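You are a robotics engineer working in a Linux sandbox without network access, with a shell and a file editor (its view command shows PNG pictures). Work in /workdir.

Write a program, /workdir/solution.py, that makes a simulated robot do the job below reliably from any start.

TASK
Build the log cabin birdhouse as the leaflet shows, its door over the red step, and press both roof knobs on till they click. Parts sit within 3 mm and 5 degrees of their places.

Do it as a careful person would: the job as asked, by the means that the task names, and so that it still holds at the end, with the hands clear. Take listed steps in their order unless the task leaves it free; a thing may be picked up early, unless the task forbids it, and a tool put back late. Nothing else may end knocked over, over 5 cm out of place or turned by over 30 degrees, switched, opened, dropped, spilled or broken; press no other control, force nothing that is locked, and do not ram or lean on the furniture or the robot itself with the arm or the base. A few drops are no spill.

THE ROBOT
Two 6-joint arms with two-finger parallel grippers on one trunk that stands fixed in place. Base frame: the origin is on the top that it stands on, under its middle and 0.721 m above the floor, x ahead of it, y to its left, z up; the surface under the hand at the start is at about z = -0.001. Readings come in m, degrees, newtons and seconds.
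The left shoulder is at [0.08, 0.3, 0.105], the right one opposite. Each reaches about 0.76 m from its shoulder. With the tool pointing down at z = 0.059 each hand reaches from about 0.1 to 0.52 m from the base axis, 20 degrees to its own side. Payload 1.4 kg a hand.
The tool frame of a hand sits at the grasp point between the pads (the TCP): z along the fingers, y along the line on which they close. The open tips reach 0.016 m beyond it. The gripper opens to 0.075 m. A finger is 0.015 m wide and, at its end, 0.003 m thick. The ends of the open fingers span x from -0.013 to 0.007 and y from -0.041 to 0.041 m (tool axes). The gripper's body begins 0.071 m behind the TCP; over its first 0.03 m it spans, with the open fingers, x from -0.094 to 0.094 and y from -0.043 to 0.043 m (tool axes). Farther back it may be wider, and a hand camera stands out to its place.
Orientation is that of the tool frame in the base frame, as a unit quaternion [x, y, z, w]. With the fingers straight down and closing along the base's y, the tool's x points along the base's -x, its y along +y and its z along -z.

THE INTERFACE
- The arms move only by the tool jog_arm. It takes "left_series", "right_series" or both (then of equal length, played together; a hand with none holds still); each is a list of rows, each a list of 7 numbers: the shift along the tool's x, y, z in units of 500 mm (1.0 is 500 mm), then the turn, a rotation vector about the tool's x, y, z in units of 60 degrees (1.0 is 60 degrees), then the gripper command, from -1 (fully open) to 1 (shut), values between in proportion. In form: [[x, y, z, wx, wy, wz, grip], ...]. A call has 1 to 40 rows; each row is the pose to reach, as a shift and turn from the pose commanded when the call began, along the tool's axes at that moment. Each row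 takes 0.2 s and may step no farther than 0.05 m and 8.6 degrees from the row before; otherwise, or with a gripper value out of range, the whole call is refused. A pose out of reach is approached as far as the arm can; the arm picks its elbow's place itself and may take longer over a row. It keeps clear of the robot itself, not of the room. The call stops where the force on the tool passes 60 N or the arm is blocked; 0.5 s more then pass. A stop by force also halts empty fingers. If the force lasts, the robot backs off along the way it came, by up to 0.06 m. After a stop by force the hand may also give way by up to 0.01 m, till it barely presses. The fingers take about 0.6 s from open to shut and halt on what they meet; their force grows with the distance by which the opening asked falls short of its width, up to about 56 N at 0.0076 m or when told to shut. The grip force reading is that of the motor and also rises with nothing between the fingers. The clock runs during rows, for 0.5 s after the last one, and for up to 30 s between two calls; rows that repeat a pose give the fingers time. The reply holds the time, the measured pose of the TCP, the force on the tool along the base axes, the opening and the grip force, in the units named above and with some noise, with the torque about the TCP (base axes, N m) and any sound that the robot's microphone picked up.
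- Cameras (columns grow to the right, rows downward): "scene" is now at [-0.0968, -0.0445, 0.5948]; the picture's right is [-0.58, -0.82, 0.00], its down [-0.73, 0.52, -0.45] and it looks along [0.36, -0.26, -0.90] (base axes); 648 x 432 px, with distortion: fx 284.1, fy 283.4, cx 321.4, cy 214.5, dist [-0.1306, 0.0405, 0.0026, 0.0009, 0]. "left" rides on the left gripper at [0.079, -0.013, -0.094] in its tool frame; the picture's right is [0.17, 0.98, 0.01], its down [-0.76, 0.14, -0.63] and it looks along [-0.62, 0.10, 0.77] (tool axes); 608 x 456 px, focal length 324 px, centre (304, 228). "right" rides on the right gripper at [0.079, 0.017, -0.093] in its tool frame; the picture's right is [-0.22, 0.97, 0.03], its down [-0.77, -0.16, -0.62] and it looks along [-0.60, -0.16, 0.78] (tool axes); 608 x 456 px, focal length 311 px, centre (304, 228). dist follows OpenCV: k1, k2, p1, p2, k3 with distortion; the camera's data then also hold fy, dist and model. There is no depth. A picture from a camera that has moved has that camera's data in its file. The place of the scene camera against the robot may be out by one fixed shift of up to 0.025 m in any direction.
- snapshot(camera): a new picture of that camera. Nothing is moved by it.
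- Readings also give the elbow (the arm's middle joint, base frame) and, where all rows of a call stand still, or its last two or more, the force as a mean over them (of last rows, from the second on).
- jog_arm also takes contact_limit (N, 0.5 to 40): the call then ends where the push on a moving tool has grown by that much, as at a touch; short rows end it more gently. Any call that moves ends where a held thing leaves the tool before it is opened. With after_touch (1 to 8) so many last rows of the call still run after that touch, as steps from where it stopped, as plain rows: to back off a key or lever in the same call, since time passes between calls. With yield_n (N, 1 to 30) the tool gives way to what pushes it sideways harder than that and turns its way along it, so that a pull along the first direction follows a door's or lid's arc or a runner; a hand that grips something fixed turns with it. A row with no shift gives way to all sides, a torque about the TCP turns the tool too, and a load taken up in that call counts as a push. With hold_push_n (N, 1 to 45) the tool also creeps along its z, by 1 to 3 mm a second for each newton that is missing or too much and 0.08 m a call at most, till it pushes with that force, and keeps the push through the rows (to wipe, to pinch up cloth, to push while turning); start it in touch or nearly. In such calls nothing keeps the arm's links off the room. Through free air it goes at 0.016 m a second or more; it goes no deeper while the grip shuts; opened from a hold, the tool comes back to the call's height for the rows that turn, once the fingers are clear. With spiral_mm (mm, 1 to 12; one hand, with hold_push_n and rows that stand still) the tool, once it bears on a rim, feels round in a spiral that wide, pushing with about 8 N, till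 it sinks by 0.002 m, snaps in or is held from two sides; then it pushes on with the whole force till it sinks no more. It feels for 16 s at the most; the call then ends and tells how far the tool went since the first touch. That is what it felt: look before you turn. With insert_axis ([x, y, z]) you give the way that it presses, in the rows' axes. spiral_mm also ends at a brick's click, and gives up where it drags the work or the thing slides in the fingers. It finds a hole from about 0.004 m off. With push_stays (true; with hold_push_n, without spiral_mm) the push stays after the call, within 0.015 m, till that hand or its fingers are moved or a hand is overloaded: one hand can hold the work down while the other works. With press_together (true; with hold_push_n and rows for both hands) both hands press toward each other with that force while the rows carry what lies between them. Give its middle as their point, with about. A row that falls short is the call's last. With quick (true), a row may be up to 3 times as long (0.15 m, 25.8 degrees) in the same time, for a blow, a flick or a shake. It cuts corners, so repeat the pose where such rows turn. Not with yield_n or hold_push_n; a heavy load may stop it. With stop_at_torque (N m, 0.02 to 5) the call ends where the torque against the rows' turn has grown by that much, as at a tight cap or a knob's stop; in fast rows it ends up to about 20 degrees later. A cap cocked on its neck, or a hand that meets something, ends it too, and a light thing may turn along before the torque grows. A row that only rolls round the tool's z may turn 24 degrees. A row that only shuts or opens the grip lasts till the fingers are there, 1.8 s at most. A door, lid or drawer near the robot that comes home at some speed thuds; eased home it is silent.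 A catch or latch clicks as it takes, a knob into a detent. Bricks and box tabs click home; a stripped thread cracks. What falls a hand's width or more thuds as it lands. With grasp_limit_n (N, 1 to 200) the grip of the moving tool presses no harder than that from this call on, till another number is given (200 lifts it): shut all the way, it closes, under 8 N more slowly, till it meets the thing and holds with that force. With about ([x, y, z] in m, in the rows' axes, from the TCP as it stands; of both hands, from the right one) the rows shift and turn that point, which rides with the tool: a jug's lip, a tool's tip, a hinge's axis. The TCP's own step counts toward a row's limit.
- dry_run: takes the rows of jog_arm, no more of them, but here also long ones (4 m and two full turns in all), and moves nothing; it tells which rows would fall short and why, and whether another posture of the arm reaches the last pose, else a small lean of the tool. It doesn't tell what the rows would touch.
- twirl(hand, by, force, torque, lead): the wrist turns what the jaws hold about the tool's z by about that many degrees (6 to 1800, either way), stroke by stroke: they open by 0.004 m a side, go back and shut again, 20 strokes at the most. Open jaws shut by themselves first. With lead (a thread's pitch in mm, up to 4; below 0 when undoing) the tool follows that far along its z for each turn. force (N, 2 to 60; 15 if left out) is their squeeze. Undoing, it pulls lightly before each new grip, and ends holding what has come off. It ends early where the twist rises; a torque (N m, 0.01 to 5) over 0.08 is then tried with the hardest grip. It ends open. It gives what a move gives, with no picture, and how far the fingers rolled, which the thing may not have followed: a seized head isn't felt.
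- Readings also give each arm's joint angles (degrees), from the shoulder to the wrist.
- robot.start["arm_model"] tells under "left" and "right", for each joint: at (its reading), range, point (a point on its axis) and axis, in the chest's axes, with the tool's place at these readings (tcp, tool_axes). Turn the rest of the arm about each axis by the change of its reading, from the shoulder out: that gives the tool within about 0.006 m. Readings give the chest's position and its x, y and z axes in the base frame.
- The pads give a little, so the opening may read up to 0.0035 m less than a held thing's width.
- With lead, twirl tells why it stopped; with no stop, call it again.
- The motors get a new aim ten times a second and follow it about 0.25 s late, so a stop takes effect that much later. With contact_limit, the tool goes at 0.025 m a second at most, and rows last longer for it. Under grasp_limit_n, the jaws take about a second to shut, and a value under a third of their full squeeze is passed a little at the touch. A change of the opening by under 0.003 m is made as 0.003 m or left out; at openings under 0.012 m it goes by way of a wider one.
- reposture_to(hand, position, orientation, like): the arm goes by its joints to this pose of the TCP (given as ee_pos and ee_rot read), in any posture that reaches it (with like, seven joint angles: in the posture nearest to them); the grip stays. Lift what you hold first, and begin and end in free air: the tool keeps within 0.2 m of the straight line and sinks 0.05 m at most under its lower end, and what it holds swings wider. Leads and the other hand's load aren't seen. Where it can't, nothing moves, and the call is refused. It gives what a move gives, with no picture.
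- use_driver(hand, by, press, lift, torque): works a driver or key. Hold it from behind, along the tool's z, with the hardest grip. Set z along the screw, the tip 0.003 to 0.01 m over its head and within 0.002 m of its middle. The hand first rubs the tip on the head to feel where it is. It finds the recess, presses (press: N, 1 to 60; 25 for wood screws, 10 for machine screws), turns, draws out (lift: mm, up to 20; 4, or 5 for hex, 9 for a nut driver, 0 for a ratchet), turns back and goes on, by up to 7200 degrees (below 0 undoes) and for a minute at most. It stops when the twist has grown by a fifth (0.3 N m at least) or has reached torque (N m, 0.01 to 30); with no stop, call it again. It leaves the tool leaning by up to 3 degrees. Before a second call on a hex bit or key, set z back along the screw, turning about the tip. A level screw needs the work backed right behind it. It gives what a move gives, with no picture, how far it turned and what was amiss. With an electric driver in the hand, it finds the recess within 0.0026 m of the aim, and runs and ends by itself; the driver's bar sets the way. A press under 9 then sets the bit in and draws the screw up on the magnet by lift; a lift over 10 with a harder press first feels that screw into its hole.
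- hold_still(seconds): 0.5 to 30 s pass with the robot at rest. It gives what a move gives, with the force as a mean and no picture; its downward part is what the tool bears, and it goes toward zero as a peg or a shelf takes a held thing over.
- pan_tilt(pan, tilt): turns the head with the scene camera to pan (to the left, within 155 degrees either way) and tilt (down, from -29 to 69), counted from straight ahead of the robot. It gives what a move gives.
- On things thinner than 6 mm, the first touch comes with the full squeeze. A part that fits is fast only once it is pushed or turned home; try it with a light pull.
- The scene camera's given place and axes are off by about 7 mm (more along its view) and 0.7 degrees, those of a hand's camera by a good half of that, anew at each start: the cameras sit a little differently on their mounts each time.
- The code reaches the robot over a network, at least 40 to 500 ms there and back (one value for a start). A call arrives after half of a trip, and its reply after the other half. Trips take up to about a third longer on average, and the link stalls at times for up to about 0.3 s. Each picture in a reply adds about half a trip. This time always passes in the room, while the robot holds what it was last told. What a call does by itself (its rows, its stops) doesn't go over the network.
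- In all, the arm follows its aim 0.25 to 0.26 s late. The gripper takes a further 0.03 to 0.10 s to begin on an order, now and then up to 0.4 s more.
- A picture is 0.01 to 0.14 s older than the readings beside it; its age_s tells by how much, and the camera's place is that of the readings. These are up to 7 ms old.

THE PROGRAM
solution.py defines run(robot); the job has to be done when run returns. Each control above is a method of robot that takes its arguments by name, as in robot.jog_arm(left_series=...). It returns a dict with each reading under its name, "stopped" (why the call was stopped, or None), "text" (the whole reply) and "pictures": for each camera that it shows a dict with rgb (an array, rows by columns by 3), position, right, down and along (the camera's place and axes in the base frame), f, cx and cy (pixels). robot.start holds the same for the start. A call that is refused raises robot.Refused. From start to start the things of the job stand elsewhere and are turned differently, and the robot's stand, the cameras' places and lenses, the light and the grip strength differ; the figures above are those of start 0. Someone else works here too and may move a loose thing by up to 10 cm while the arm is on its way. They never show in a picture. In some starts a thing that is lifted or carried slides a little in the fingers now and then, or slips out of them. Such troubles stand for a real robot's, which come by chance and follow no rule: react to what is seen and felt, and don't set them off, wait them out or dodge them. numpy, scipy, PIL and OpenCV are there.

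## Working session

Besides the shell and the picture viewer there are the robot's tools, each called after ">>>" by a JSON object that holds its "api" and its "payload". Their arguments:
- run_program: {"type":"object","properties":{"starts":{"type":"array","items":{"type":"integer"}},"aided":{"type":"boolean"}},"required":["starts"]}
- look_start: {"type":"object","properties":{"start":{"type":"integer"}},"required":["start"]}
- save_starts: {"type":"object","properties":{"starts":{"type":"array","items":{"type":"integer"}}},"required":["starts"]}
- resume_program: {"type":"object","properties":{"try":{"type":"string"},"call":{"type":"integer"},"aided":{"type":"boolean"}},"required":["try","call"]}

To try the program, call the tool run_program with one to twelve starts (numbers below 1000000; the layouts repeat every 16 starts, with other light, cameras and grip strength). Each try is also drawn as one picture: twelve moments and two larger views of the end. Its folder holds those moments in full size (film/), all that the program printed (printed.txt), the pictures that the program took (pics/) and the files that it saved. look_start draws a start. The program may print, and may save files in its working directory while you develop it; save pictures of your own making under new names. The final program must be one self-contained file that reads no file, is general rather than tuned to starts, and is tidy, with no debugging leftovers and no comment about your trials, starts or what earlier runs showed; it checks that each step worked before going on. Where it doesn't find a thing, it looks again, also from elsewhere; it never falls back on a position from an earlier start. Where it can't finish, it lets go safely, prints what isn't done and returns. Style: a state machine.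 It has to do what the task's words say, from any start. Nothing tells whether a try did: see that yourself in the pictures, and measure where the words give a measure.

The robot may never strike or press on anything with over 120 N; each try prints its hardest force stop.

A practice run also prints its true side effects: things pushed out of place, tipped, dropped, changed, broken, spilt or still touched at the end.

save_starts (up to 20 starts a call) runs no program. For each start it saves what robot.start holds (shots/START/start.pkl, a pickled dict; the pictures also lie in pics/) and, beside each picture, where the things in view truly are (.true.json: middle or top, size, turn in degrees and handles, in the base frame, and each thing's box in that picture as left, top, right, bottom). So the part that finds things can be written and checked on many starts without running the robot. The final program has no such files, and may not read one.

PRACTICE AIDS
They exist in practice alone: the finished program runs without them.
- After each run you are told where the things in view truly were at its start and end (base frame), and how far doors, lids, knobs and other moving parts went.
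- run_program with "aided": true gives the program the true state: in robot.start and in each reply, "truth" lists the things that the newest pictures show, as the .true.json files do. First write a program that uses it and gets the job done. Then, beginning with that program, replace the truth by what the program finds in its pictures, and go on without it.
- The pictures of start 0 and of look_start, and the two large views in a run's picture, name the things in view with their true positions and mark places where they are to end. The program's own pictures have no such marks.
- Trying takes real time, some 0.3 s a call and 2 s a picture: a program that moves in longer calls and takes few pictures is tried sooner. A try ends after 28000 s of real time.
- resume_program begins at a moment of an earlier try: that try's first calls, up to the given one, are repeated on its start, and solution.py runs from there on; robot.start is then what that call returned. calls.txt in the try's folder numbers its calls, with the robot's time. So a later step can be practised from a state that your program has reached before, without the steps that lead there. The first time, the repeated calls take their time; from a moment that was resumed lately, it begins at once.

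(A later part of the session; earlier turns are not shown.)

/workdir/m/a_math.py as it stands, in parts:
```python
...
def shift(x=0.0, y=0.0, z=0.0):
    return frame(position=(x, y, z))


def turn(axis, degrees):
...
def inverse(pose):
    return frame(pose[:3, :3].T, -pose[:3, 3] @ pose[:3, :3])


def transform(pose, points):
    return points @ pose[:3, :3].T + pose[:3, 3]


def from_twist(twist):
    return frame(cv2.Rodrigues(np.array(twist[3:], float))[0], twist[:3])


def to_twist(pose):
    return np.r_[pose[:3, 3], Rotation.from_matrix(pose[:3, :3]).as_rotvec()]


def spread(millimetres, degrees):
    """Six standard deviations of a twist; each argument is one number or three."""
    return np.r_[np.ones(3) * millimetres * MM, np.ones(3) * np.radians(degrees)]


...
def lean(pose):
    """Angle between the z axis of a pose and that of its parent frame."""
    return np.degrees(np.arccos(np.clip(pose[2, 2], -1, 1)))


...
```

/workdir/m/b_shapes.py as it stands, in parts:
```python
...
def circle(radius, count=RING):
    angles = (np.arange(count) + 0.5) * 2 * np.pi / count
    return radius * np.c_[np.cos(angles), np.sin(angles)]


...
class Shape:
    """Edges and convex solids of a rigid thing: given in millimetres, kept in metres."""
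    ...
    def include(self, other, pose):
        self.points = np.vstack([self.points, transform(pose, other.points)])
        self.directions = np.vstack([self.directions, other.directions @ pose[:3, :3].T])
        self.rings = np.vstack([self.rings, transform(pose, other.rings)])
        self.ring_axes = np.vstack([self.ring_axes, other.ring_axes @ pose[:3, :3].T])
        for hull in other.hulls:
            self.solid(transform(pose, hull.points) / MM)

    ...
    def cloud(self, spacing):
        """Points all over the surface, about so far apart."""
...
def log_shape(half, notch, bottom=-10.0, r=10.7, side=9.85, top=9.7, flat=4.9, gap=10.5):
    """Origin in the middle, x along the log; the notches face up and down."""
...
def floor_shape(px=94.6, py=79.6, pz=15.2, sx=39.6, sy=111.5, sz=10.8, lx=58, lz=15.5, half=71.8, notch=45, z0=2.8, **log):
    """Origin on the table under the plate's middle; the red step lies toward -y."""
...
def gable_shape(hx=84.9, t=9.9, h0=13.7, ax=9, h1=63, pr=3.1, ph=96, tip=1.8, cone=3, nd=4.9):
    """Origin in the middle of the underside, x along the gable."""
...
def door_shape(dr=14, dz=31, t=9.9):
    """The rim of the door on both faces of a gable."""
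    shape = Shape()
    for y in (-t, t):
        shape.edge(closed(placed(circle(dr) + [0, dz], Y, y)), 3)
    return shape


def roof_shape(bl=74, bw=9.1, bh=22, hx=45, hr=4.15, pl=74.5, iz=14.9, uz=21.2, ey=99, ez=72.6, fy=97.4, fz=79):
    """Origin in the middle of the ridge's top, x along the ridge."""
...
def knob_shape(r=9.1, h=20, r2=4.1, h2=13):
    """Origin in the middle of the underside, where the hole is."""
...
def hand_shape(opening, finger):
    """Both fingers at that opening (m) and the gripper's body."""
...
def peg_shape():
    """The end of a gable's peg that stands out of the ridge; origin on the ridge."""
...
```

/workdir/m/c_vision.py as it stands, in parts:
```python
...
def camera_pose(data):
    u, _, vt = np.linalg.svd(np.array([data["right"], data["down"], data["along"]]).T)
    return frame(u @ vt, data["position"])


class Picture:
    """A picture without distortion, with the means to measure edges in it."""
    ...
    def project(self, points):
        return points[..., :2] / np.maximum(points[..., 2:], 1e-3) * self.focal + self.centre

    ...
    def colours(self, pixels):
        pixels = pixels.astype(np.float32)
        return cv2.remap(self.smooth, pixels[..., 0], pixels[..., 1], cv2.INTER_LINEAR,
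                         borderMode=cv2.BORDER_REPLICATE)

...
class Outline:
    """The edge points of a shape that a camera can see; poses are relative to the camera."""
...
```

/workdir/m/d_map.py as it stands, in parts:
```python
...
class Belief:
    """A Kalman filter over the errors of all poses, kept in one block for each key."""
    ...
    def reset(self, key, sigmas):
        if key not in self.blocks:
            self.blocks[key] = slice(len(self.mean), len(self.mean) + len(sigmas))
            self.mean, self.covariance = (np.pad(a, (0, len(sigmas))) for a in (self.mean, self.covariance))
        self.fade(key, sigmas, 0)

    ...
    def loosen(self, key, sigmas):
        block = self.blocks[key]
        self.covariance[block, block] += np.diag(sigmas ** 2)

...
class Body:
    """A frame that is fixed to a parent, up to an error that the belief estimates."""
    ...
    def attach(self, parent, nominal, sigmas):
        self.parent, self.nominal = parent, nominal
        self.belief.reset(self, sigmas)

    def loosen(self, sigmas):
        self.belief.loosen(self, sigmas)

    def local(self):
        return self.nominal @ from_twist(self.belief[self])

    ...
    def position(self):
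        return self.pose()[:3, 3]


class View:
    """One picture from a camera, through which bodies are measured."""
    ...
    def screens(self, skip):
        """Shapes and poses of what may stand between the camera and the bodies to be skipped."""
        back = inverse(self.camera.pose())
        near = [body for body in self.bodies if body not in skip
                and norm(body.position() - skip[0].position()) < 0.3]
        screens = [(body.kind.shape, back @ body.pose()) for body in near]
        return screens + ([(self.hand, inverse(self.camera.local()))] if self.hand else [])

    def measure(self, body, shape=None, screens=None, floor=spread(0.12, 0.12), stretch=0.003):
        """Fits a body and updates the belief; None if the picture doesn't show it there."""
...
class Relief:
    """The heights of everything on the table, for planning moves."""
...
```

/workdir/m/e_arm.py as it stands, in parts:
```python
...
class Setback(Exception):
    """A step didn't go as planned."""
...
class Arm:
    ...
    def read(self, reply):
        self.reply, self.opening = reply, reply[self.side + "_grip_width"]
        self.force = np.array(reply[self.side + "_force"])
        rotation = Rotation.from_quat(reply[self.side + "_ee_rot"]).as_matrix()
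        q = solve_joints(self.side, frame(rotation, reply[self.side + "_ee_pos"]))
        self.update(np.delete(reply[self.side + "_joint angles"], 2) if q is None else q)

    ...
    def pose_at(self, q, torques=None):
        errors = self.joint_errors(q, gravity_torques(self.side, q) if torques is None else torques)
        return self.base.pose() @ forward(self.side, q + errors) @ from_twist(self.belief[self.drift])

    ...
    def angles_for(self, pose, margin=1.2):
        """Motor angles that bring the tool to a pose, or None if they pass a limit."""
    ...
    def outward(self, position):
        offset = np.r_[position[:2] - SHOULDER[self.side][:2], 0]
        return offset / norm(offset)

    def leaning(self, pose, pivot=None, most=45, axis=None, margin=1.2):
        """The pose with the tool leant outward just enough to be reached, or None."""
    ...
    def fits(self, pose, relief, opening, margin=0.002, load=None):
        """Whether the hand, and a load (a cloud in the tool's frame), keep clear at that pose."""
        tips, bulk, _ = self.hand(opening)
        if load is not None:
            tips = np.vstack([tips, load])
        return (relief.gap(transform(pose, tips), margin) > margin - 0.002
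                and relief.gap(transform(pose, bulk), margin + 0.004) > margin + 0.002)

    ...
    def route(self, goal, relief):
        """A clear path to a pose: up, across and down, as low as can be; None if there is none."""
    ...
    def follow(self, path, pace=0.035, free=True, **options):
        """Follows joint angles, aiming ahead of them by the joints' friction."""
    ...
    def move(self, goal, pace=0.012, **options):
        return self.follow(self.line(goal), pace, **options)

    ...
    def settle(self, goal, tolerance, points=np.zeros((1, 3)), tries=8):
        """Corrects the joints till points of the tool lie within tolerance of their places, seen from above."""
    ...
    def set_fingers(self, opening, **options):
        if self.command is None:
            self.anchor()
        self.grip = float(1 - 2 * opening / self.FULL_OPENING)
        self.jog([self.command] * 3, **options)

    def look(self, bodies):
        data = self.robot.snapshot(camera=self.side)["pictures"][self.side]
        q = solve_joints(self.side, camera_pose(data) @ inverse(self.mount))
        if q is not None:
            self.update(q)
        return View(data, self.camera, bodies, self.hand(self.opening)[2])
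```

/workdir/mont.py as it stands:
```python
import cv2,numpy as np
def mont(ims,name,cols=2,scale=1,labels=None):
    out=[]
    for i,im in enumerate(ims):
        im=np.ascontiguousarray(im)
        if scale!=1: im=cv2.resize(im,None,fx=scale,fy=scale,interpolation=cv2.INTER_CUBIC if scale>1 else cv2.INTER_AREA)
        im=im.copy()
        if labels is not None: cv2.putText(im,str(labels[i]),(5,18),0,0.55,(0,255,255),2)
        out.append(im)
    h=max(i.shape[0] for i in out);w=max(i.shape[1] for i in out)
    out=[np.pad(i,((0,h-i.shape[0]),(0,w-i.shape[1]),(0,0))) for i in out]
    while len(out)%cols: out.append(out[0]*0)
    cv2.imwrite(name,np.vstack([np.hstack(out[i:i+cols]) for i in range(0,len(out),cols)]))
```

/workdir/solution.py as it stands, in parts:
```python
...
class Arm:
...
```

```bash
cd /workdir && cat > m/d_plan.py <<'E'


# --------------------------------------------------------------------------- the parts' list

class Kind:
    """A sort of part; lengths are given in mm.

    rest: height of its origin when it lies on a flat top; width: where it is gripped;
    tips: level of the fingertips on it; travel: way down from first touch to its seat;
    seats: the points by which it is located on the parts below.
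    """

    def __init__(self, name, shape, rest=0, width=0, tips=0, standoff=45, travel=5, seats=((0, 0, 0),)):
        self.name, self.shape, self.seats = name, shape, np.array(seats) * MM
        self.rest, self.width, self.tips, self.standoff, self.travel = np.array([rest, width, tips, standoff, travel]) * MM


FLOOR = Kind("floor", floor_shape())
LONG_LOG = Kind("long log", log_shape(84.8, 58), 9.7, 19.7, -6.5, seats=[(-58, 0, 0), (58, 0, 0)])
SHORT_LOG = Kind("short log", log_shape(71.8, 45), 9.7, 19.7, -6.5, seats=[(-45, 0, 0), (45, 0, 0)])
GABLE = Kind("gable", gable_shape(), 0, 20, 40, 75, seats=[(-58, 0, 0), (58, 0, 0)])
ROOF = Kind("roof", roof_shape(), 79, 18.2, -12.5, travel=33, seats=[(-45, 0, 11), (45, 0, 11)])
KNOB = Kind("knob", knob_shape(), 0, 18.2, 3.5, travel=11, seats=[(0, 0, 11)])
PEG = Kind("peg", peg_shape())
DOOR = door_shape()


class Slot:
    """A place in the house: its pose in the floor's frame and the slots that carry it."""

    def __init__(self, name, kind, x, y, z, yaw, supports, door=False):
        self.name, self.kind, self.supports, self.door = name, kind, supports, door
        self.nominal = shift(x * MM, y * MM, z * MM) @ turn(Z, yaw)
        self.part = None


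def leaflet_steps():
    """The slots in the leaflet's order; the step lies toward -y."""
    slots, below = [], [None, None]
    for course in range(3):
        z = 25.5 + 20 * course
        longs = [Slot(f"long log {2 * course + i + 1}", LONG_LOG, 0, y, z, 0, below) for i, y in enumerate((-45, 45))]
        below = [Slot(f"short log {2 * course + i + 1}", SHORT_LOG, x, 0, z + 10, 90, longs) for i, x in enumerate((-58, 58))]
        slots += longs + below
    gables = [Slot("door gable", GABLE, 0, -45, 75.5, 0, below, door=True), Slot("plain gable", GABLE, 0, 45, 75.5, 0, below)]
    roof = Slot("roof", ROOF, 0, 0, 160.5, 90, gables)
    knobs = [Slot(f"knob {i + 1}", KNOB, 0, y, 160.5, 0, [gables[i]]) for i, y in enumerate((-45, 45))]
    return slots + gables + [roof] + knobs
E
cat > m/g_task.py <<'E'


# ---------------------------------------------------------------------------- state machine

LYING = spread([0.5, 0.5, 0.2], [0.1, 0.1, 0.3])
SEATED = spread([0.6, 0.6, 0.25], [1.0, 0.2, 0.4])
GRIPPED = spread([1.2, 0.4, 1.2], [1.5, 1.0, 0.5])
FINGER_END = FINGER.hulls[0].points


def grasp_pose(kind, offset, pitch):
    """The tool in the frame of a part: offset along it toward the camera, and pitched."""
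    tool = turn(X, 180) @ turn(Y, pitch)
    middle = transform(tool, np.array([-0.002, 0, 0.009]))
    return shift(offset - middle[0], 0, kind.tips - transform(tool, FINGER_END)[:, 2].min()) @ tool


class Plan:
    """Which arm takes which part with what grasp, and where it sets it down on the way, if at all."""

    def __init__(self, cost, arm, part, yaw, grasp, spot=None):
        self.cost, self.arm, self.part, self.yaw, self.grasp, self.spot = cost, arm, part, yaw, grasp, spot

    def pick_pose(self):
        return self.part.pose() @ turn(Z, self.yaw) @ self.grasp


class Builder:
    """Each state is a method that does one step, checks it and returns the next state."""

    CLEARANCE = 0.013

    def __init__(self, robot):
        self.robot, self.belief = robot, Belief()
        self.base = Body(self.belief, WORLD, shift(z=0.005), spread([0, 0, 4], [0.15, 0.15, 0]))
        self.arms = [Arm(robot, side, self.base) for side in ("right", "left")]
        self.slots, self.house, self.parts, self.spots = leaflet_steps(), None, [], []
        self.plan, self.setbacks = None, 0

    def run(self):
        state = self.survey
        while state:
            dbg('==', state.__name__, self.slot.name if self.slot else '', 't=%.0f' % self.arms[0].reply['t'])  #dev
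            try:
                state = state()
            except (Setback, self.robot.Refused) as setback:
                print(f"{state.__name__}: {setback}")
                state = None
            state = dev_hook(self, state)  #dev

    # What is known

    @property
    def slot(self):
        return next((slot for slot in self.slots if slot.part is None), None)

    @property
    def placed(self):
        return [slot.part for slot in self.slots if slot.part]

    @property
    def loose(self):
        return [part for part in self.parts if part.parent is WORLD]

    @property
    def bodies(self):
        return [self.house] + self.parts

    def relief(self, without=None):
        clouds = [transform(body.pose(), body.kind.shape.cloud(0.003)) for body in self.bodies
                  if body is not without and not isinstance(body.parent, Arm)]
        posts = [((0, 0), 0.03, 0.7), ((0, 0), 0.05, 0.04)] + [(SHOULDER[side][:2], 0.055, 0.17) for side in SHOULDER]
        for centre, radius, height in posts:
            clouds += [placed(circle(r, 150) + centre, Z, height) for r in np.arange(radius, 0, -0.003)]
        return Relief(clouds)

    def target(self, slot):
        """Where the part of a slot belongs, given where the parts below it are."""
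        house = self.house.pose()
        nominal = transform(slot.nominal, slot.kind.seats)
        points = np.array([transform(support.part.local() @ inverse(support.nominal), point) if support else point
                           for support, point in zip(slot.supports, nominal)])
        along = points[-1] - points[0]
        rotation = turn(Z, np.degrees(np.arctan2(along[1], along[0])))
        return house @ shift(*points.mean(0)) @ rotation @ shift(*-slot.kind.seats.mean(0))

    def measure_house(self, view, supports=()):
        whole, floor = FLOOR.shape, spread(0.12, 0.12)
        if self.placed:
            whole, floor = Shape(), spread(0.6, 0.3)
            whole.include(FLOOR.shape, np.eye(4))
            for part in self.placed:
                whole.include(part.kind.shape, part.local())
        if not view.measure(self.house, whole, view.screens([self.house] + self.placed), floor):
            return False
        for support in supports:
            if support:
                view.measure(support.part)
        return True

    def viewpoint(self, arm, point, azimuth, distance=0.25):
        """Takes the hand camera to where it sees a point, from as near that side as it can."""
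        relief = self.relief()
        aim = transform(arm.camera.local(), np.array([0, -0.28, 0.96]) * distance)
        for off in (0, 20, -20, 40, -40, 70, -70, 100, -100, 140, -140):
            pose = arm.leaning(shift(*point) @ turn(Z, azimuth + off) @ turn(X, 180) @ shift(*-aim), point, margin=3)
            path = None if pose is None else arm.route(pose, relief)
            if path:
                arm.follow(path)
                return arm.look(self.bodies)
        raise Setback("there is no viewpoint")

    def facing(self, arm, point):
        """The azimuth from a point toward an arm's shoulder."""
        x, y, _ = -arm.outward(point)
        return np.degrees(np.arctan2(y, x))

    def park(self, arm):
        arm.travel(arm.pose_at(np.array([-55, 10, 75, 75, 90, 0.0])), self.relief())

    # Choosing a grasp

    def grasps(self, kind, arm):
        """Grasps with their costs; upright ones that let the camera see the near seat are best."""
        for offset, pitch in itertools.product({KNOB: [0], GABLE: [0.012, 0.022], ROOF: [0, 0.012]}.get(kind, [0, 0.01, 0.02]),
                                               (0, 7, -7, 14, -14, 21, -21, 28, -28)):
            grasp = grasp_pose(kind, offset, pitch)
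            corner = transform(inverse(grasp @ arm.camera.local()), kind.seats[-1] * [1, 1, 0] + [0.012, 0, 0.008])
            unseen = kind is not KNOB and corner[1] / corner[2] < -215 / self.robot.start["pictures"][arm.side]["f"]
            yield abs(pitch) / 10 + offset / 0.03 + unseen, grasp

    def yaws(self, kind):
        return range(0, 360, 15) if kind is KNOB else (0, 180)

    def reach_cost(self, arm, pose, rise, relief, opening):
        """How awkward it is for an arm to come down to a pose from so far above; None if it can't."""
        angles = [arm.angles_for(shift(z=z) @ pose, 2.5) for z in (0, rise)]
        if any(q is None for q in angles) or not all(arm.fits(shift(z=z) @ pose, relief, opening) for z in (0, rise / 2)):
            return None
        return abs(angles[0][5]) / 200 + max(0, 45 - angles[0][2]) / 20 + max(0, angles[0][2] - 125) / 15

    def place_options(self, arm, slot, grasp, relief):
        options = []
        for yaw in self.yaws(slot.kind):
            pose = self.target(slot) @ turn(Z, yaw) @ grasp
            cost = self.reach_cost(arm, pose, slot.kind.travel + 0.012, relief, slot.kind.width + 0.01)
            if cost is not None:
                options.append((cost, yaw))
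        return options

    def best_plan(self, slot, parts):
        arm, plans, relief = self.arms[0], [], self.relief()
        grasps = [(cost + min(options)[0], grasp) for cost, grasp in self.grasps(slot.kind, arm)
                  for options in [self.place_options(arm, slot, grasp, relief)] if options]
        for part in parts:
            relief = self.relief(part)
            for (cost, grasp), yaw in itertools.product(grasps, self.yaws(slot.kind)):
                plan = Plan(cost, arm, part, yaw, grasp)
                cost = self.reach_cost(arm, plan.pick_pose(), 0.03, relief, slot.kind.width + self.CLEARANCE)
                if cost is not None:
                    plan.cost += cost
                    plans.append(plan)
        return min(plans, key=lambda plan: plan.cost, default=None)

    # States

    def survey(self):
        dev_truth(self)  #dev
        for arm in self.arms:
            fingers = Body(self.belief, arm, np.eye(4), spread(0.2, 0.1))
            view = View(self.robot.start["pictures"][arm.side], arm.camera, [])
            view.measure(fingers, hand_shape(arm.opening, FINGER), [], spread(0.4, 0.8), 0.012)
        self.park(self.arms[1])
        arm = self.arms[0]
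        for off, distance in ((0, 0.25), (70, 0.21), (-70, 0.21)):
            point = self.house.position()
            if not self.measure_house(self.viewpoint(arm, point, self.facing(arm, point) + off, distance)):
                raise Setback("the floor isn't there")
        return self.choose

    def choose(self):
        slot = self.slot
        if slot is None:
            return None
        parts = [part for part in self.loose if part.kind is slot.kind]
        if slot.kind is GABLE:
            parts = [part for part in parts if part.door == slot.door]
        self.plan = self.best_plan(slot, parts)
        if self.plan is None:
            raise Setback("no part can be reached")
        dbg('   plan', name_of(self.plan.part), round(self.plan.cost, 2), self.plan.yaw, self.plan.grasp[:3, 3] * 1000, 180 - lean(self.plan.grasp))  #dev
        return self.approach

    def standing_off(self, arm, pose, height, aside=(0, 0, 0)):
        """Goes to a pose above a working pose, set back so that the camera sees all of the work."""
        relief = self.relief()
        for extra, back in itertools.product((0, 0.015, 0.035, 0.06), (0.02, 0)):
            goal = arm.leaning(shift(*aside) @ shift(z=height + extra) @ pose @ shift(back))
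            path = None if goal is None else arm.route(goal, relief)
            if path:
                arm.follow(path, 0.03 if arm.held else 0.04)
                return arm.look(self.bodies)
        raise Setback("there is no clear way")

    def approach(self):
        arm, part = self.plan.arm, self.plan.part
        arm.set_fingers(part.kind.width + self.CLEARANCE)
        view = self.standing_off(arm, self.plan.pick_pose(), part.kind.standoff)
        if not view.measure(part):
            raise Setback(f"the {part.kind.name} isn't there")
        return self.grasp

    def grasp(self):
        arm, part = self.plan.arm, self.plan.part
        kind, goal = part.kind, self.plan.pick_pose()
        arm.move(shift(z=0.028) @ goal)
        arm.move(shift(z=0.019) @ goal)
        arm.settle(shift(z=0.019) @ goal, 0.0015)
        arm.move(goal, 0.008)
        arm.settle(goal, 0.0007 if kind is KNOB else 0.001, tries=3)
        dbg('   at pick', to_twist(inverse(goal) @ arm.pose()) * U)  #dev
        lying, tool = part.pose() @ turn(Z, self.plan.yaw), arm.pose()
        arm.set_fingers(0)
        dbg('   width', arm.opening)  #dev
        if abs(arm.opening - kind.width + 0.001) > 0.0025:
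            raise Setback(f"the fingers missed the {kind.name}")
        slack = to_twist(self.plan.grasp @ inverse(tool) @ lying) * [1, 0, 1, 0, 1, 0]
        part.attach(arm, inverse(self.plan.grasp) @ from_twist(slack), GRIPPED)
        arm.held = part
        self.spots.append(lying @ shift(z=-kind.rest))
        arm.move(arm.leaning(shift(z=0.03) @ arm.pose()))
        return self.carry

    def tool_at_target(self):
        return self.target(self.slot) @ turn(Z, self.yaw) @ inverse(self.plan.part.local())

    def carry(self):
        arm, part, slot = self.plan.arm, self.plan.part, self.slot
        self.yaw = min(self.place_options(arm, slot, inverse(part.local()), self.relief()))[1]
        inward = (self.house.position() - self.target(slot)[:3, 3]) * [1, 1, 0]
        view = self.standing_off(arm, self.tool_at_target(), 0.04, inward * 0.6)
        part.loosen(spread([1.5, 0, 1.5], [0, 1.5, 0]))
        if not view.measure(part):
            raise Setback("the part isn't in the hand")
        if not self.measure_house(view, slot.supports):
            raise Setback("the house isn't there")
        return self.seat

    def misfit(self):
        """Where the seats of the part in hand are against their places, in the slot's axes."""
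        seats = self.slot.kind.seats
        return transform(inverse(self.target(self.slot) @ turn(Z, self.yaw)) @ self.plan.part.pose(), seats) - seats

    def seat(self):
        arm, part, slot = self.plan.arm, self.plan.part, self.slot
        travel = slot.kind.travel
        arm.move(shift(z=travel + 0.018) @ self.tool_at_target())
        for attempt in range(5):
            arm.move(shift(z=travel + 0.006) @ self.tool_at_target())
            view = arm.look(self.bodies)
            dbg('   before look', self.misfit().ravel() * 1000)  #dev
            view.measure(part)
            self.measure_house(view, slot.supports)
            dbg('   after look', self.misfit().ravel() * 1000)  #dev
            hover = shift(z=travel + 0.003) @ self.tool_at_target()
            arm.move(hover)
            arm.settle(hover, 0.0004, transform(part.local(), slot.kind.seats))
            dbg('   hover', self.misfit().ravel() * 1000, arm.force)  #dev
            arm.move(shift(z=-0.003) @ self.tool_at_target(), 0.003, free=False)
            dbg('   pressed', self.misfit().ravel() * 1000, arm.force)  #dev
            arm.belief.loosen(arm.drift, spread(1.5, 0.5))
            part.loosen(spread([0.3, 0.1, 0.5], [0.5, 0.7, 0.2]))
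            self.house.loosen(spread([0.5, 0.5, 0], [0, 0, 0.3]))
            view = arm.look(self.bodies)
            view.measure(part)
            self.measure_house(view, slot.supports)
            dbg('   SEEN', attempt, self.misfit().ravel() * 1000)  #dev
            if self.misfit()[:, 2].max() < 0.002:
                return self.release
            arm.move(shift(z=travel + 0.01) @ self.tool_at_target())
            self.belief.reset(arm.drift, arm.DRIFT_SIGMAS)
        raise Setback("the part doesn't go in")

    def release(self):
        arm, part, slot = self.plan.arm, self.plan.part, self.slot
        tool = self.tool_at_target()
        arm.move(shift(z=-0.0005) @ tool, free=False)
        arm.set_fingers(part.kind.width + 0.01)
        arm.held = None
        self.belief.reset(arm.drift, arm.DRIFT_SIGMAS)
        part.attach(self.house, slot.nominal, spread([1.5, 1.5, 2], [3, 1.5, 1]))
        self.house.loosen(spread([0.5, 0.5, 0], [0, 0, 0.3]))
        arm.move(arm.leaning(shift(z=part.kind.standoff - 0.01) @ tool))
        inward = (self.house.position() - part.position()) * [1, 1, 0]
        view = self.standing_off(arm, tool, part.kind.standoff, inward * 0.6)
        self.measure_house(view, slot.supports)
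        if not view.measure(part):
            raise Setback("the part isn't in its place")
        error = transform(inverse(slot.nominal) @ part.local(), slot.kind.seats) - slot.kind.seats
        dbg('   PLACED', error.ravel() * 1000)  #dev
        if np.abs(error).max() > 0.0028:
            raise Setback("the part isn't seated")
        part.attach(self.house, slot.nominal, SEATED)
        view.measure(part)
        slot.part = part
        return self.choose


def run(robot):
    Builder(robot).run()
E
cat > m/z_dev.py <<'E'


# dev
import pickle, time
U = np.r_[[1000] * 3, [57.2958] * 3]
np.set_printoptions(precision=1, suppress=True, linewidth=200)
TRACE, LINES, T0 = [], [], time.time()
def dbg(*a, level=1):
    LINES.append(' '.join(str(x) for x in a))
def name_of(b):
    if not b.kind: return 'body'
    return b.kind.name + '@%d,%d' % tuple(b.position()[:2] * 1000)
def trace_fit(view, body, shape, pose, cov, fit, screens):
    ch = to_twist(inverse(pose) @ fit.pose) * U
    dbg('     fit', getattr(view, 'no', '?'), name_of(body), 'n=%d sc=%.2f' % (fit.count, fit.score), ch, 'sd', np.sqrt(np.diag(cov)) * U)
    if fit.count:
        o0 = Outline(view.picture, shape, pose, screens)
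        TRACE.append(dict(no=getattr(view, 'no', None), name=name_of(body), prior=o0.pixels.astype(np.float32), pose=fit.pose, cam=view.camera.pose(),
                          px=view.picture.project(transform(fit.pose, fit.outline.points)).astype(np.float32), w=fit.weights.astype(np.float32), score=fit.score))
PICS = []
_vi = View.__init__
def _view_init(self, data, *a, **k):
    _vi(self, data, *a, **k); self.no = len(PICS)
    PICS.append(dict({k: v for k, v in data.items() if k != 'rgb'}, png=cv2.imencode('.png', data['rgb'][:, :, ::-1])[1], cam=self.camera.pose()))
View.__init__ = _view_init
def dev_truth(b):
    kinds = {'floor': FLOOR, 'long': LONG_LOG, 'short': SHORT_LOG, 'gable': GABLE, 'roof': ROOF, 'knob': KNOB}
    th = b.robot.start['truth']; tz = [t['foot_top_z'][0] for t in th if 'floor' in t['name']][0]
    for t in th:
        k = next((v for n, v in kinds.items() if n in t['name']), None)
        if k is None: continue
        T = shift(t['centre'][0], t['centre'][1], t['foot_top_z'][0] - tz + k.rest) @ turn(Z, t['yaw'] + 90 * (k is ROOF))
        if k is FLOOR: b.house = Body(b.belief, WORLD, T @ shift(y=0.016), spread([3, 3, 0.1], [.05, .05, 1]), k)
        else:
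            p = Body(b.belief, WORLD, T, spread([3, 3, 1.5], [.5, .5, 1.5]), k); p.door = 'door' in t['name']; b.parts.append(p)
LIMIT = 99
def dev_hook(b, state):
    if len(b.placed) >= LIMIT: return None
    return state
def run(robot):
    b = None
    try:
        b = Builder(robot); b.run()
    except Exception:
        import traceback; traceback.print_exc(); dbg(traceback.format_exc())
    if b:
        for a in b.arms: dbg(a.side, 'model', b.belief[a.model][:9].round(2).tolist(), 'cam', b.belief[a.camera] * U, 'lag', a.lag.round(2).tolist())
        print('placed', len(b.placed), 'pictures', len(PICS), 'real %.0f cpu %.0f' % (time.time() - T0, time.process_time()), 'sim', b.arms[0].reply['t'])
    open('dbg.txt', 'w').write('\n'.join(LINES)); pickle.dump((PICS, TRACE), open('trace.pkl', 'wb'))
E
cat > build.py <<'E'
import glob,sys,re
final='final' in sys.argv
src=''
for f in sorted(glob.glob('/workdir/m/[a-y]_*.py')): src+=open(f).read()
if final: src=''.join(l for l in src.splitlines(True) if not l.rstrip().endswith('#dev'))
else:
    src+=open('/workdir/m/z_dev.py').read()
    for a in sys.argv[1:]:
        if '=' in a: src+=a+'\n'
open('/workdir/solution.py','w').write(src);compile(src,'solution.py','exec');print(len(src.splitlines()),'lines')
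E
cat > fake.py <<'E'
# offline smoke test: perfect robot without pictures
exec(open('dv.py').read())
E
python build.py LIMIT=4; python - <<'E'
import pickle,json
r=pickle.load(open('/workdir/shots/0/start.pkl','rb'));print([k for k in r], list(r['pictures']['scene']))
E
```

```text
1380 lines
['stopped', 'text', 't', 'left_ee_pos', 'left_ee_rot', 'left_force', 'left_ft_torque', 'left_grip_width', 'left_gripper_force', 'left_joint angles', 'left_elbow', 'right_ee_pos', 'right_ee_rot', 'right_force', 'right_ft_torque', 'right_grip_width', 'right_gripper_force', 'right_joint angles', 'right_elbow', 'chest position', 'chest axes', 'head pan, tilt', 'pictures', 'arm_model'] ['position', 'right', 'down', 'along', 'f', 'cx', 'cy', 'fy', 'dist', 'model', 'age_s', 'rgb']
```

>>> {"api": "run_program", "payload": {"starts": [0], "aided": true}}

```text
start 0: the program ran to its end; ended at 167 s after 106 calls; force stops 0; side effects: none; picture: runs/009_start0/film.png
truly, at the start (base frame, m): birdhouse floor middle [0.267, -0.264, 0.012], turned 87.0 degrees; long log middle [0.204, -0.695, 0.014], turned 171.0 degrees; long log middle [0.213, -0.651, 0.014], turned -2.0 degrees; short log middle [0.364, -0.127, 0.014], turned -9.0 degrees; short log middle [0.377, -0.072, 0.014], turned -2.0 degrees; long log middle [0.222, -0.61, 0.014], turned -6.0 degrees; long log middle [0.216, -0.547, 0.014], turned -9.0 degrees; short log middle [0.377, -0.031, 0.014], turned -7.0 degrees; short log middle [0.381, 0.031, 0.014], turned -9.0 degrees; long log middle [0.235, -0.505, 0.014], turned 176.0 degrees; long log middle [0.217, -0.459, 0.014], turned -11.0 degrees; short log middle [0.399, 0.067, 0.014], turned 167.0 degrees; short log middle [0.396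, 0.114, 0.014], turned -7.0 degrees; door gable middle [0.261, -0.028, 0.053], turned -98.0 degrees; plain gable middle [0.185, -0.024, 0.053], turned -102.0 degrees; birdhouse roof middle [0.036, -0.574, 0.044], turned -99.0 degrees
truly, at the end (base frame, m): birdhouse floor middle [0.267, -0.264, 0.012], turned 87.0 degrees; long log middle [0.204, -0.695, 0.014], turned 171.0 degrees; short log middle [0.253, -0.204, 0.035], turned -4.0 degrees; short log middle [0.247, -0.321, 0.035], turned -4.0 degrees; long log middle [0.216, -0.547, 0.014], turned -9.0 degrees; short log middle [0.377, -0.031, 0.014], turned -7.0 degrees; short log middle [0.381, 0.031, 0.014], turned -9.0 degrees; long log middle [0.205, -0.259, 0.025], turned -93.0 degrees; long log middle [0.295, -0.266, 0.025], turned 86.0 degrees; short log middle [0.399, 0.067, 0.014], turned 167.0 degrees; short log middle [0.396, 0.114, 0.014], turned -7.0 degrees; door gable middle [0.261, -0.028, 0.053], turned -98.0 degrees; plain gable middle [0.185, -0.024, 0.053], turned -102.0 degrees; birdhouse roof middle [0.036, -0.574, 0.044], turned -99.0 degrees; roof knob middle [0.265, 0.091, 0.014], turned -86.0 degrees; roof knob middle [0.022, 0.083, 0.008], turned 111.0 degrees
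placed 4 pictures 25 real 159 cpu 10 sim 166.8
```

```bash
cd /workdir && wc -l m/*; grep -v settle runs/009_start0/dbg.txt | cut -c1-170 | head -75; tail -2 runs/009_start0/dbg.txt
```

```text
  127 m/a_math.py
  239 m/b_shapes.py
  187 m/c_vision.py
  163 m/d_map.py
   48 m/d_plan.py
  256 m/e_arm.py
  310 m/g_task.py
   49 m/z_dev.py
 1379 total
== survey long log 1 t=0
     fit 0 body n=208 sc=0.82 [-0.2 -5.  -1.2  1.2  0.2  0.5] sd [3.6 3.6 3.6 0.5 0.5 0.5]
     fit 1 body n=208 sc=0.84 [ 0.8  3.8 -3.  -0.9 -0.1 -0.4] sd [3.6 3.6 3.6 0.5 0.5 0.5]
     fit 2 floor@251,-263 n=609 sc=0.80 [-3.4  2.7  3.2  1.6  0.8 -0.1] sd [13.7 19.5 11.3  3.5  2.2  3. ]
     fit 3 floor@251,-263 n=487 sc=0.82 [ 0.8 -0.5  0.1  0.1 -0.   0. ] sd [1.7 1.7 1.1 0.5 0.5 0.4]
     fit 4 floor@251,-262 n=500 sc=0.82 [-0.2  1.  -0.3  0.3  0.2 -0.3] sd [1.5 1.7 1.  0.5 0.5 0.4]
== choose long log 1 t=18
   plan long log@217,-459 0.54 180 [2.  0.  9.3] 0.0
== approach long log 1 t=18
     fit 5 long log@217,-459 n=182 sc=0.83 [ 1.7  3.2  1.3 -0.2  0.5 -0.1] sd [3.9 4.1 1.9 0.6 0.6 1.7]
== grasp long log 1 t=24
   at pick [ 0.2 -0.2 -0.4 -0.2  0.1  0.3]
   width 0.0191
== carry long log 1 t=33
     fit 6 long log@268,-284 n=134 sc=0.85 [-0.3  0.1  1.3  0.1  0.  -0.1] sd [2.  0.6 2.1 1.5 1.8 0.6]
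     fit 6 floor@252,-263 n=422 sc=0.80 [ 0.5  0.6  0.1  0.1  0.  -0. ] sd [1.1 1.1 0.9 0.4 0.4 0.4]
== seat long log 1 t=38
   before look [ 0.2  0.4 12.   0.2  0.  11.7]
     fit 7 long log@297,-266 n=135 sc=0.84 [ 0.   0.   0.   0.1  0.  -0. ] sd [0.3 0.2 0.5 1.  0.3 0.2]
     fit 7 floor@252,-263 n=320 sc=0.80 [-0.4 -0.6  1.1 -0.1  0.  -0.4] sd [0.7 0.8 0.9 0.3 0.2 0.2]
   after look [-0.2 -0.3 11.1 -0.2 -0.2 10.7]
   hover [-0.1  0.4  8.5 -0.1  0.3  7.8] [-1.1  0.4 -1.8]
   pressed [-0.  -0.3  0.2 -0.   0.   0.4] [1.1 2.1 4.6]
     fit 8 long log@297,-265 n=135 sc=0.83 [ 0.1 -0.   0.2 -0.3 -0.2 -0.1] sd [0.4 0.2 0.6 0.9 0.7 0.2]
     fit 8 floor@252,-262 n=303 sc=0.78 [ 0.7  0.3  0.1 -0.  -0.1 -0. ] sd [1.7 1.6 1.6 0.5 0.5 0.6]
   SEEN 0 [ 0.6 -0.1  0.1  0.6 -0.1  0.4]
== release long log 1 t=49
     fit 9 floor@252,-262 n=432 sc=0.80 [-0.4 -0.1  0.1  0.1 -0.1 -0.3] sd [1.2 1.2 0.9 0.3 0.3 0.5]
     fit 9 long log@297,-266 n=206 sc=0.84 [-0.5  0.2  0.1 -0.1  0.2 -0.4] sd [1.5 1.5 2.1 3.  1.5 1. ]
   PLACED [-0.4  0.6  0.2 -0.4 -0.1 -0.1]
     fit 9 long log@297,-266 n=206 sc=0.83 [-0.4  0.2  0.  -0.1  0.1 -0.3] sd [0.7 0.6 0.5 1.  0.2 0.4]
== choose long log 2 t=55
   plan long log@235,-505 1.55 0 [2.  0.  9.3] 0.0
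== approach long log 2 t=55
     fit 10 long log@235,-505 n=200 sc=0.83 [-2.  -1.5  1.2  0.2 -0.7 -0.5] sd [3.8 3.7 2.  0.6 0.6 1.6]
== grasp long log 2 t=62
   at pick [-0.3 -0.   0.4  0.1  0.2 -0.4]
   width 0.0191
== carry long log 2 t=71
     fit 11 long log@234,-280 n=134 sc=0.85 [-0.6  0.2  0.7  0.5 -0.  -0.1] sd [2.  0.5 2.1 1.5 1.8 0.6]
     fit 11 floor@253,-263 n=533 sc=0.80 [ 0.3  0.2  0.1  0.1 -0.1  0.4] sd [1.  1.  0.9 0.3 0.3 0.3]
== seat long log 2 t=76
   before look [-0.3  0.1 10.7 -0.3 -0.  10.3]
     fit 12 long log@208,-260 n=129 sc=0.84 [-0.   0.1 -0.2  0.4 -0.  -0. ] sd [0.3 0.2 0.5 1.  0.3 0.2]
     fit 12 floor@253,-263 n=396 sc=0.83 [ 0.  -0.3  0.1  0.1 -0.1  0. ] sd [0.8 0.8 0.8 0.3 0.3 0.3]
   after look [-0.4 -0.  10.5 -0.4 -0.2 10.3]
   hover [ 0.3  0.1  7.9  0.3 -0.1  7.9] [ 0.8 -0.3  0. ]
   pressed [-0.8 -0.6 -0.2 -0.8 -0.2 -0.1] [ 0.7 -1.2  3.4]
     fit 13 long log@208,-259 n=129 sc=0.84 [-0.   0.  -0.   0.3  0.  -0. ] sd [0.4 0.2 0.6 1.  0.7 0.2]
     fit 13 floor@253,-263 n=361 sc=0.82 [ 0.4 -0.2 -0.2  0.  -0.2  0.2] sd [1.8 1.7 1.7 0.5 0.5 0.6]
   SEEN 0 [-0.7 -0.6 -0.4 -0.7 -0.4 -0.2]
== release long log 2 t=85
     fit 14 floor@253,-263 n=506 sc=0.80 [-0.5 -0.1 -0.2  0.  -0.1 -0.1] sd [1.2 1.2 0.8 0.3 0.3 0.5]
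     fit 14 long log@208,-260 n=132 sc=0.82 [0.4 0.3 0.5 0.  0.  0.1] sd [1.6 1.6 2.1 3.  1.5 1. ]
   PLACED [0.4 0.1 0.5 0.4 0.4 0.4]
     fit 14 long log@208,-260 n=132 sc=0.82 [0.4 0.3 0.3 0.  0.1 0.1] sd [0.8 0.8 0.6 1.  0.3 0.5]
== choose short log 1 t=91
   plan short log@377,-72 0.37 180 [2.  0.  9.3] 0.0
== approach short log 1 t=91
     fit 15 short log@377,-72 n=214 sc=0.81 [ 2.5  0.4  1.5 -0.1  0.1  0.1] sd [3.9 4.1 3.3 0.6 0.7 1.6]
== grasp short log 1 t=97
   at pick [ 0.7 -0.2 -0.5  0.1  0.1  0.1]
   width 0.0191
== carry short log 1 t=106
     fit 16 short log@232,-286 n=154 sc=0.82 [-1.6  0.   1.8 -1.3  0.1 -0.1] sd [2.  0.5 2.  1.5 1.8 0.6]
     fit 16 floor@253,-263 n=625 sc=0.83 [ 0.1  0.4 -0.3 -0.   0.2 -0.1] sd [1.1 1.1 0.8 0.3 0.3 0.4]
     fit 16 long log@297,-266 n=130 sc=0.83 [-0.  -0.3 -0.4 -0.2  0.  -0.1] sd [0.6 0.6 0.6 0.9 0.3 0.3]
     fit 16 long log@207,-259 n=190 sc=0.85 [ 0.4  0.2 -0.1 -0.1  0.1  0.1] sd [0.6 0.5 0.5 1.  0.3 0.3]
== seat short log 1 t=110
   before look [ 0.1 -0.6 12.5  0.1 -0.6 12.5]
     fit 17 short log@248,-320 n=148 sc=0.83 [ 0.  -0.   0.1 -0.3 -0.   0. ] sd [0.3 0.2 0.4 1.  0.3 0.2]
     fit 17 floor@253,-263 n=433 sc=0.83 [-0.2  0.   0.   0.1  0.2  0. ] sd [0.6 0.7 0.6 0.2 0.2 0.2]
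     fit 17 long log@297,-266 n=115 sc=0.83 [-0.1 -0.2 -0.1 -0.  -0.1  0.1] sd [0.5 0.5 0.5 0.8 0.2 0.2]
     fit 17 long log@207,-259 n=110 sc=0.84 [ 0.1  0.  -0.1 -0.1 -0.   0.1] sd [0.4 0.4 0.4 0.8 0.2 0.2]
   after look [ 0.3 -0.7 12.6  0.3 -0.6 12.6]
right model [-0.15, -1.49, 1.11, -1.69, -0.4, 0.32, 0.12, 0.01, 0.0] cam [ 3.8 -1.9  0.   0.   0.6  0. ] lag [[-0.02, 0.34, 0.68, 0.01, 0.31, 0.14], [0.21, 0.42, 0.21, 0.3, 0.24, 0.34]]
left model [0.0, 0.0, 0.0, 0.0, 0.0, 0.0, 0.0, 0.0, 0.0] cam [-3.1 -1.6  2.   0.1 -0.3 -0.1] lag [[0.26, 0.41, 0.26, 0.15, 0.35, 0.23], [0.35, 0.35, 0.35, 0.35, -0.04, 0.35]]
```

```bash
cd /workdir && cat > h6.py <<'E'
exec(open('dv.py').read())
def dbg(*a,**k):pass
def trace_fit(*a):pass
def name_of(b):return ''
KN={'floor':FLOOR,'long':LONG_LOG,'short':SHORT_LOG,'gable':GABLE,'roof':ROOF}
def truth(s):
    th=json.load(open(f'shots/{s}/pics/000_scene.true.json'))['things'];tz=[t['foot_top_z'][0] for t in th if 'floor' in t['name']][0];out=[]
    for t in th:
        k=KNOB if 'knob' in t['name'] else next((v for n,v in KN.items() if n in t['name']),None)
        if k is None: continue
        T=shift(t['centre'][0],t['centre'][1],t['foot_top_z'][0]-tz+k.rest)@turn(Z,t['yaw']+90*(k is ROOF))
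        out.append((k,T@shift(y=0.016) if k is FLOOR else T,t))
    return out,tz
STARTS=sorted(int(d) for d in os.listdir('shots'))
if __name__=='__main__':
    res={};cols={}
    for s in STARTS:
        r=pickle.load(open(f'shots/{s}/start.pkl','rb'));d=r['pictures']['scene'];tr,tz=truth(s)
        b=Belief();head=Body(b,WORLD,shift(z=-tz),spread(11,0.01));cam=Body(b,head,camera_pose(d),spread(6,.6))
        bodies=[Body(b,WORLD,T,spread(.5,[.2,.2,.4] if k is not ROOF else 1.5),k) for k,T,_ in tr];v=View(d,cam,bodies);v.GOOD_SCORE=0.62
        whole=Shape()
        for x in bodies:
            if x.kind in(FLOOR,ROOF,GABLE): whole.include(x.kind.shape,inverse(bodies[0].pose())@x.pose())
        v.GOOD_SCORE=0.3;f=v.measure(bodies[0],whole,[],spread(2,.5));v.GOOD_SCORE=0.62
        sc=[v.measure(x,floor=spread(.7,.5)) for x in bodies];sc=[x.score if x else 0 for x in sc]
        res[s]=cam.pose();print(s,round(f.score,2),to_twist(inverse(shift(z=-tz)@camera_pose(d))@cam.pose())*U,(np.array(sc)*100).astype(int))
    pickle.dump(res,open('v/cams.pkl','wb'))
E
python h6.py | cut -c1-140 | head -36
```

```text
0 0.81 [ 4.17  4.3   9.55  0.1  -0.08  0.73] [78 75 76 81 80 82 84 79 79  0  0 76 75 82 83 83]
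1 0.65 [-0.65  8.1   2.37  0.7   0.08  0.82] [ 0 73 81 78 75 79 80 72 70 81 72 69 68 77 77 80]
2 0.76 [ 0.92  3.67 16.48 -0.29  0.3  -0.24] [80 73 81 83 81  0  0 76 74  0  0 78 71 81 76 78]
3 0.76 [ 5.96  8.02 10.23  0.16  0.03  0.09] [76 75 78 78 82  0 64 79 75  0  0 78 73 76 78 82]
4 0.65 [-1.09  9.07  7.67  0.3  -0.38 -0.43] [ 0 78 81 82 79 74 77 77 76 82 63 78 74 75 79 74]
5 0.78 [ 6.37  8.4   0.51  0.58  0.17 -0.18] [79  0  0 80 78  0  0 76 80  0 78 78 75 77 82 78]
6 0.74 [-8.75 14.7   5.17  0.57 -0.41 -0.39] [80  0  0 78 81  0 69 78 79 81 81 80 69 81 82  0]
7 0.76 [-3.42  4.45  2.65 -0.27 -0.29 -0.48] [78 82 78 80 81  0  0 81 82  0  0 78 78 76 82 79]
8 0.77 [ 3.2   2.72 15.7  -0.14  0.05  0.35] [79  0  0 79 84  0 72 82 82 75 73 79 77 79 77 75]
9 0.75 [-3.57  5.19 18.63  0.18  0.13  0.57] [74 81 72 74 77 68  0 79 77  0  0 77 71 82 80 80]
10 0.75 [-9.78 11.5  19.02  0.28  0.27  0.37] [76 74  0 78 80  0  0 82 78  0  0 77 73 79 77 79]
11 0.63 [ 1.64  8.49 23.1  -0.07 -0.17 -0.47] [70  0  0 77 78  0 68 77 76 79 68 79 63 81 79  0]
12 0.77 [-0.16 -1.54  3.98 -0.21 -0.02 -0.06] [79  0  0 79 80  0  0 75 73 65 79 70 72 81 81 72]
13 0.75 [ 1.65  0.91 -2.12  0.25  0.19 -1.12] [77 67  0 80 79 77 80 78 80 82 67 70 73 76 78 73]
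14 0.73 [10.14  1.39  8.53 -0.53 -0.13  0.24] [79 71 65 80 82 71 73 83 80 82 77 80 80 81 80  0]
15 0.65 [ 1.41  0.65  9.65  0.61 -0.1   0.29] [ 0 77 79 80 79 81 81 79 77 81 65 77 78 75 78 80]
16 0.78 [ 8.05  9.17 23.26  0.25 -0.17 -0.61] [75 75 75 81 78 79 81 80 76  0  0 68 68 78 80 80]
17 0.69 [-2.77 -0.47 19.45 -0.14 -0.2   0.29] [ 0 76 82 78 78 82 82 74 70 82 71 68 66 79 79 81]
18 0.75 [ 2.47 12.05 -3.05 -0.15 -0.41  0.35] [76 68 75 80 78 68  0 74 77  0  0 77 75 76 78 77]
19 0.78 [ 0.02  9.15  8.16 -0.08  0.11  0.06] [80 74 77 81 80  0  0 80 80 80 76 79 80 82 75 72]
20 0.61 [ 1.97 13.67  9.56  0.37 -0.16 -0.36] [ 0 73 77 79 79 73 82 73 73 81 64 77 68 76 79 70]
21 0.79 [-0.87  9.64 17.39  0.16 -0.79 -0.06] [80  0  0 80 81  0  0 80 79  0 80 80 71 82 83 77]
22 0.72 [-0.75  2.46  8.66  0.33 -0.43 -0.16] [78  0  0 79 82  0 65 79 77 81 80 80 70 81 81  0]
23 0.75 [-0.56  9.   11.69  0.18 -0.34 -0.11] [77 76 80 79 78 66  0 80 78  0  0 78 74 75 77 77]
24 0.75 [-0.77 11.29  8.51 -0.65 -0.85 -0.14] [76  0  0 78 78  0 68 79 77 77 71 80 75 79 77 74]
25 0.76 [-1.86  7.09  1.39 -0.58  0.21  0.12] [77 80 79 82 83 76 72 83 77  0  0 75 74 78 79 81]
26 0.76 [-1.65  9.39  2.38 -0.12  0.04  0.16] [79 76 72 82 79 71  0 79 77  0  0 76 68 81 78 79]
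27 0.7 [ 3.62  1.76 13.79 -0.36  0.14  0.38] [79  0  0 80 80  0 70 80 81 82 75 82 75 84 81  0]
28 0.75 [-0.51 12.75  3.52  0.27 -0.23  0.57] [78  0  0 78 80  0  0 80 75 64 75 76 72 79 79 73]
29 0.76 [ 4.28  5.32  1.39 -0.28 -0.17 -0.35] [78 71  0 80 78 80 82 80 78 81 64 73 76 77 79 79]
30 0.73 [ 0.52  9.89 19.14 -0.28  0.18  0.39] [80 69  0 78 77 74 68 81 77 80 80 79 75 78 78  0]
31 0.65 [-3.45 13.76 16.35  0.33 -0.3   0.05] [ 0 73 76 82 79 81 81 80 79 82  0 76 72 78 79 75]
32 0.78 [ 3.59  3.2  -3.38  0.24  0.29  0.2 ] [75 73 80 81 80 78 80 77 75  0  0 70 71 76 78 83]
48 0.81 [-2.47  5.69 16.99 -0.18  0.19 -0.48] [77 78 83 81 81 82 82 80 78  0  0 72 67 82 82 84]
1000 0.78 [-1.15  8.64 -4.25  0.73  0.06  0.42] [82  0  0 84 80 62 74 81 81 81 81 81 77 79 80 74]
54321 0.62 [ 0.44  8.18 15.53 -0.62  0.21  0.25] [ 0 71 83 76 74 82 82 74 75 83 66 70 70 75 78 76]
```

```bash
cd /workdir && cat > h7.py <<'E'
exec(open('dv.py').read())
ims=[]
for s in (1,4):
    d=pickle.load(open(f'shots/{s}/start.pkl','rb'))['pictures']['scene'];p=Picture(d);ims.append(p.rgb[260:,360:,::-1])
mont(ims,'v/a.png',2,1.3)
E
python h7.py
```

```text
(no output)
```

View /workdir/v/a.png

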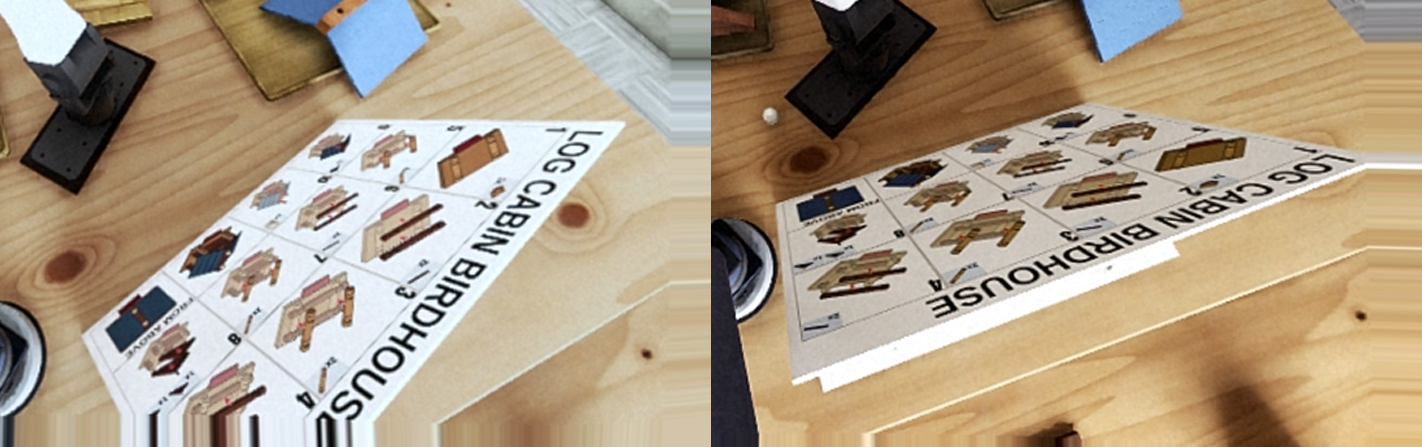

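```bash
cd /workdir && cat > h7.py <<'E'
__name__='x';exec(open('h6.py').read())
from scipy.optimize import least_squares
C=pickle.load(open('v/cams.pkl','rb'))
obs={4:[(775-711,203),(1087-711,102),(1358-711,158),(792-711,384)],1:[(80,332),(338,121),(626,123)]}
pics={s:Picture(pickle.load(open(f'shots/{s}/start.pkl','rb'))['pictures']['scene']) for s in STARTS}
def corners(w,d,h,z): return np.array([(0,w,z),(0,-w,z),(-d,-w,h),(-d,w,h)])
def f(x):
    r=[]
    for i,s in enumerate(obs):
        T=inverse(C[s])@shift(*x[4+3*i:6+3*i])@turn(Z,x[6+3*i]);o=np.array(obs[s])/1.3+[360,260]
        r+=list((pics[s].project(transform(T,corners(*x[:4])))[:len(o)]-o).ravel())
    return r+[(x[3]-.003)*300]
x=least_squares(f,[.22,.15,.26,0,-.15,-.2,-30,-.15,-.2,-30]);print(x.x*1000,x.fun)
# colours
def med(s,T,P): return np.median(pics[s].colours(pics[s].project(transform(inverse(C[s])@T,np.array(P)*MM))[None])[0],0)
R={}
for s in STARTS:
    for k,T,t in truth(s)[0]:
        if k is FLOOR: R.setdefault('step',[]).append(med(s,T,[(x,-104,11) for x in(-25,0,25)]));R.setdefault('plate',[]).append(med(s,T,[(x,y,15) for x in(-25,0,25) for y in(-50,0,50)]))
        elif k is ROOF: R.setdefault('roof',[]).append(med(s,T,[(x,y,-25) for x in(-50,0,50) for y in(-25,25)]))
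        elif k is GABLE: R.setdefault('gable',[]).append(med(s,T,[(x,0,43) for x in(-40,40)]))
        else: R.setdefault(k.name,[]).append(med(s,T,[(x,0,9) for x in(-25,0,25)]))
for k,v in R.items():
    v=np.array(v)+10;a=np.log(v[:,0]/v[:,1]);b=np.log(v[:,1]/v[:,2]);p=[3,15,50,85,97]
    print(k,'r/g',np.percentile(a,p),'g/b',np.percentile(b,p),'R',np.percentile(v[:,0],p).round())
E
python h7.py
```

```text
[   209.59    153.27    253.87      1.65    -87.01   -265.58 -29229.06   -157.76   -259.8  -24389.49] [-2.58  1.11 -3.8  -1.65  4.76 -0.78 -0.98 -0.79  4.35 -0.35  2.3  -1.8  -4.4   3.72 -0.41]
step r/g [0.   1.32 1.51 1.79 2.15] g/b [-0.57 -0.14  0.19  0.85  1.1 ] R [108. 117. 143. 190. 253.]
plate r/g [0.08 0.18 0.27 0.38 0.41] g/b [0.04 0.45 0.54 0.79 0.91] R [152. 162. 190. 233. 249.]
long log r/g [-0.02  0.04  0.45  0.56  0.64] g/b [-0.02  0.02  0.42  0.68  0.84] R [ 58. 122. 160. 213. 264.]
short log r/g [0.06 0.1  0.17 0.22 0.28] g/b [0.22 0.31 0.44 0.55 0.65] R [186. 198. 224. 244. 262.]
gable r/g [0.46 0.49 0.56 0.66 0.81] g/b [0.29 0.4  0.57 0.82 0.95] R [121. 130. 149. 169. 192.]
roof r/g [-0.34 -0.29  0.08  0.22  0.29] g/b [-0.29 -0.23 -0.09  0.06  0.1 ] R [ 86.  97. 124. 150. 166.]
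knob r/g [0.28 0.3  0.39 0.47 0.49] g/b [0.39 0.39 0.41 0.42 0.42] R [151. 151. 152. 154. 154.]
```

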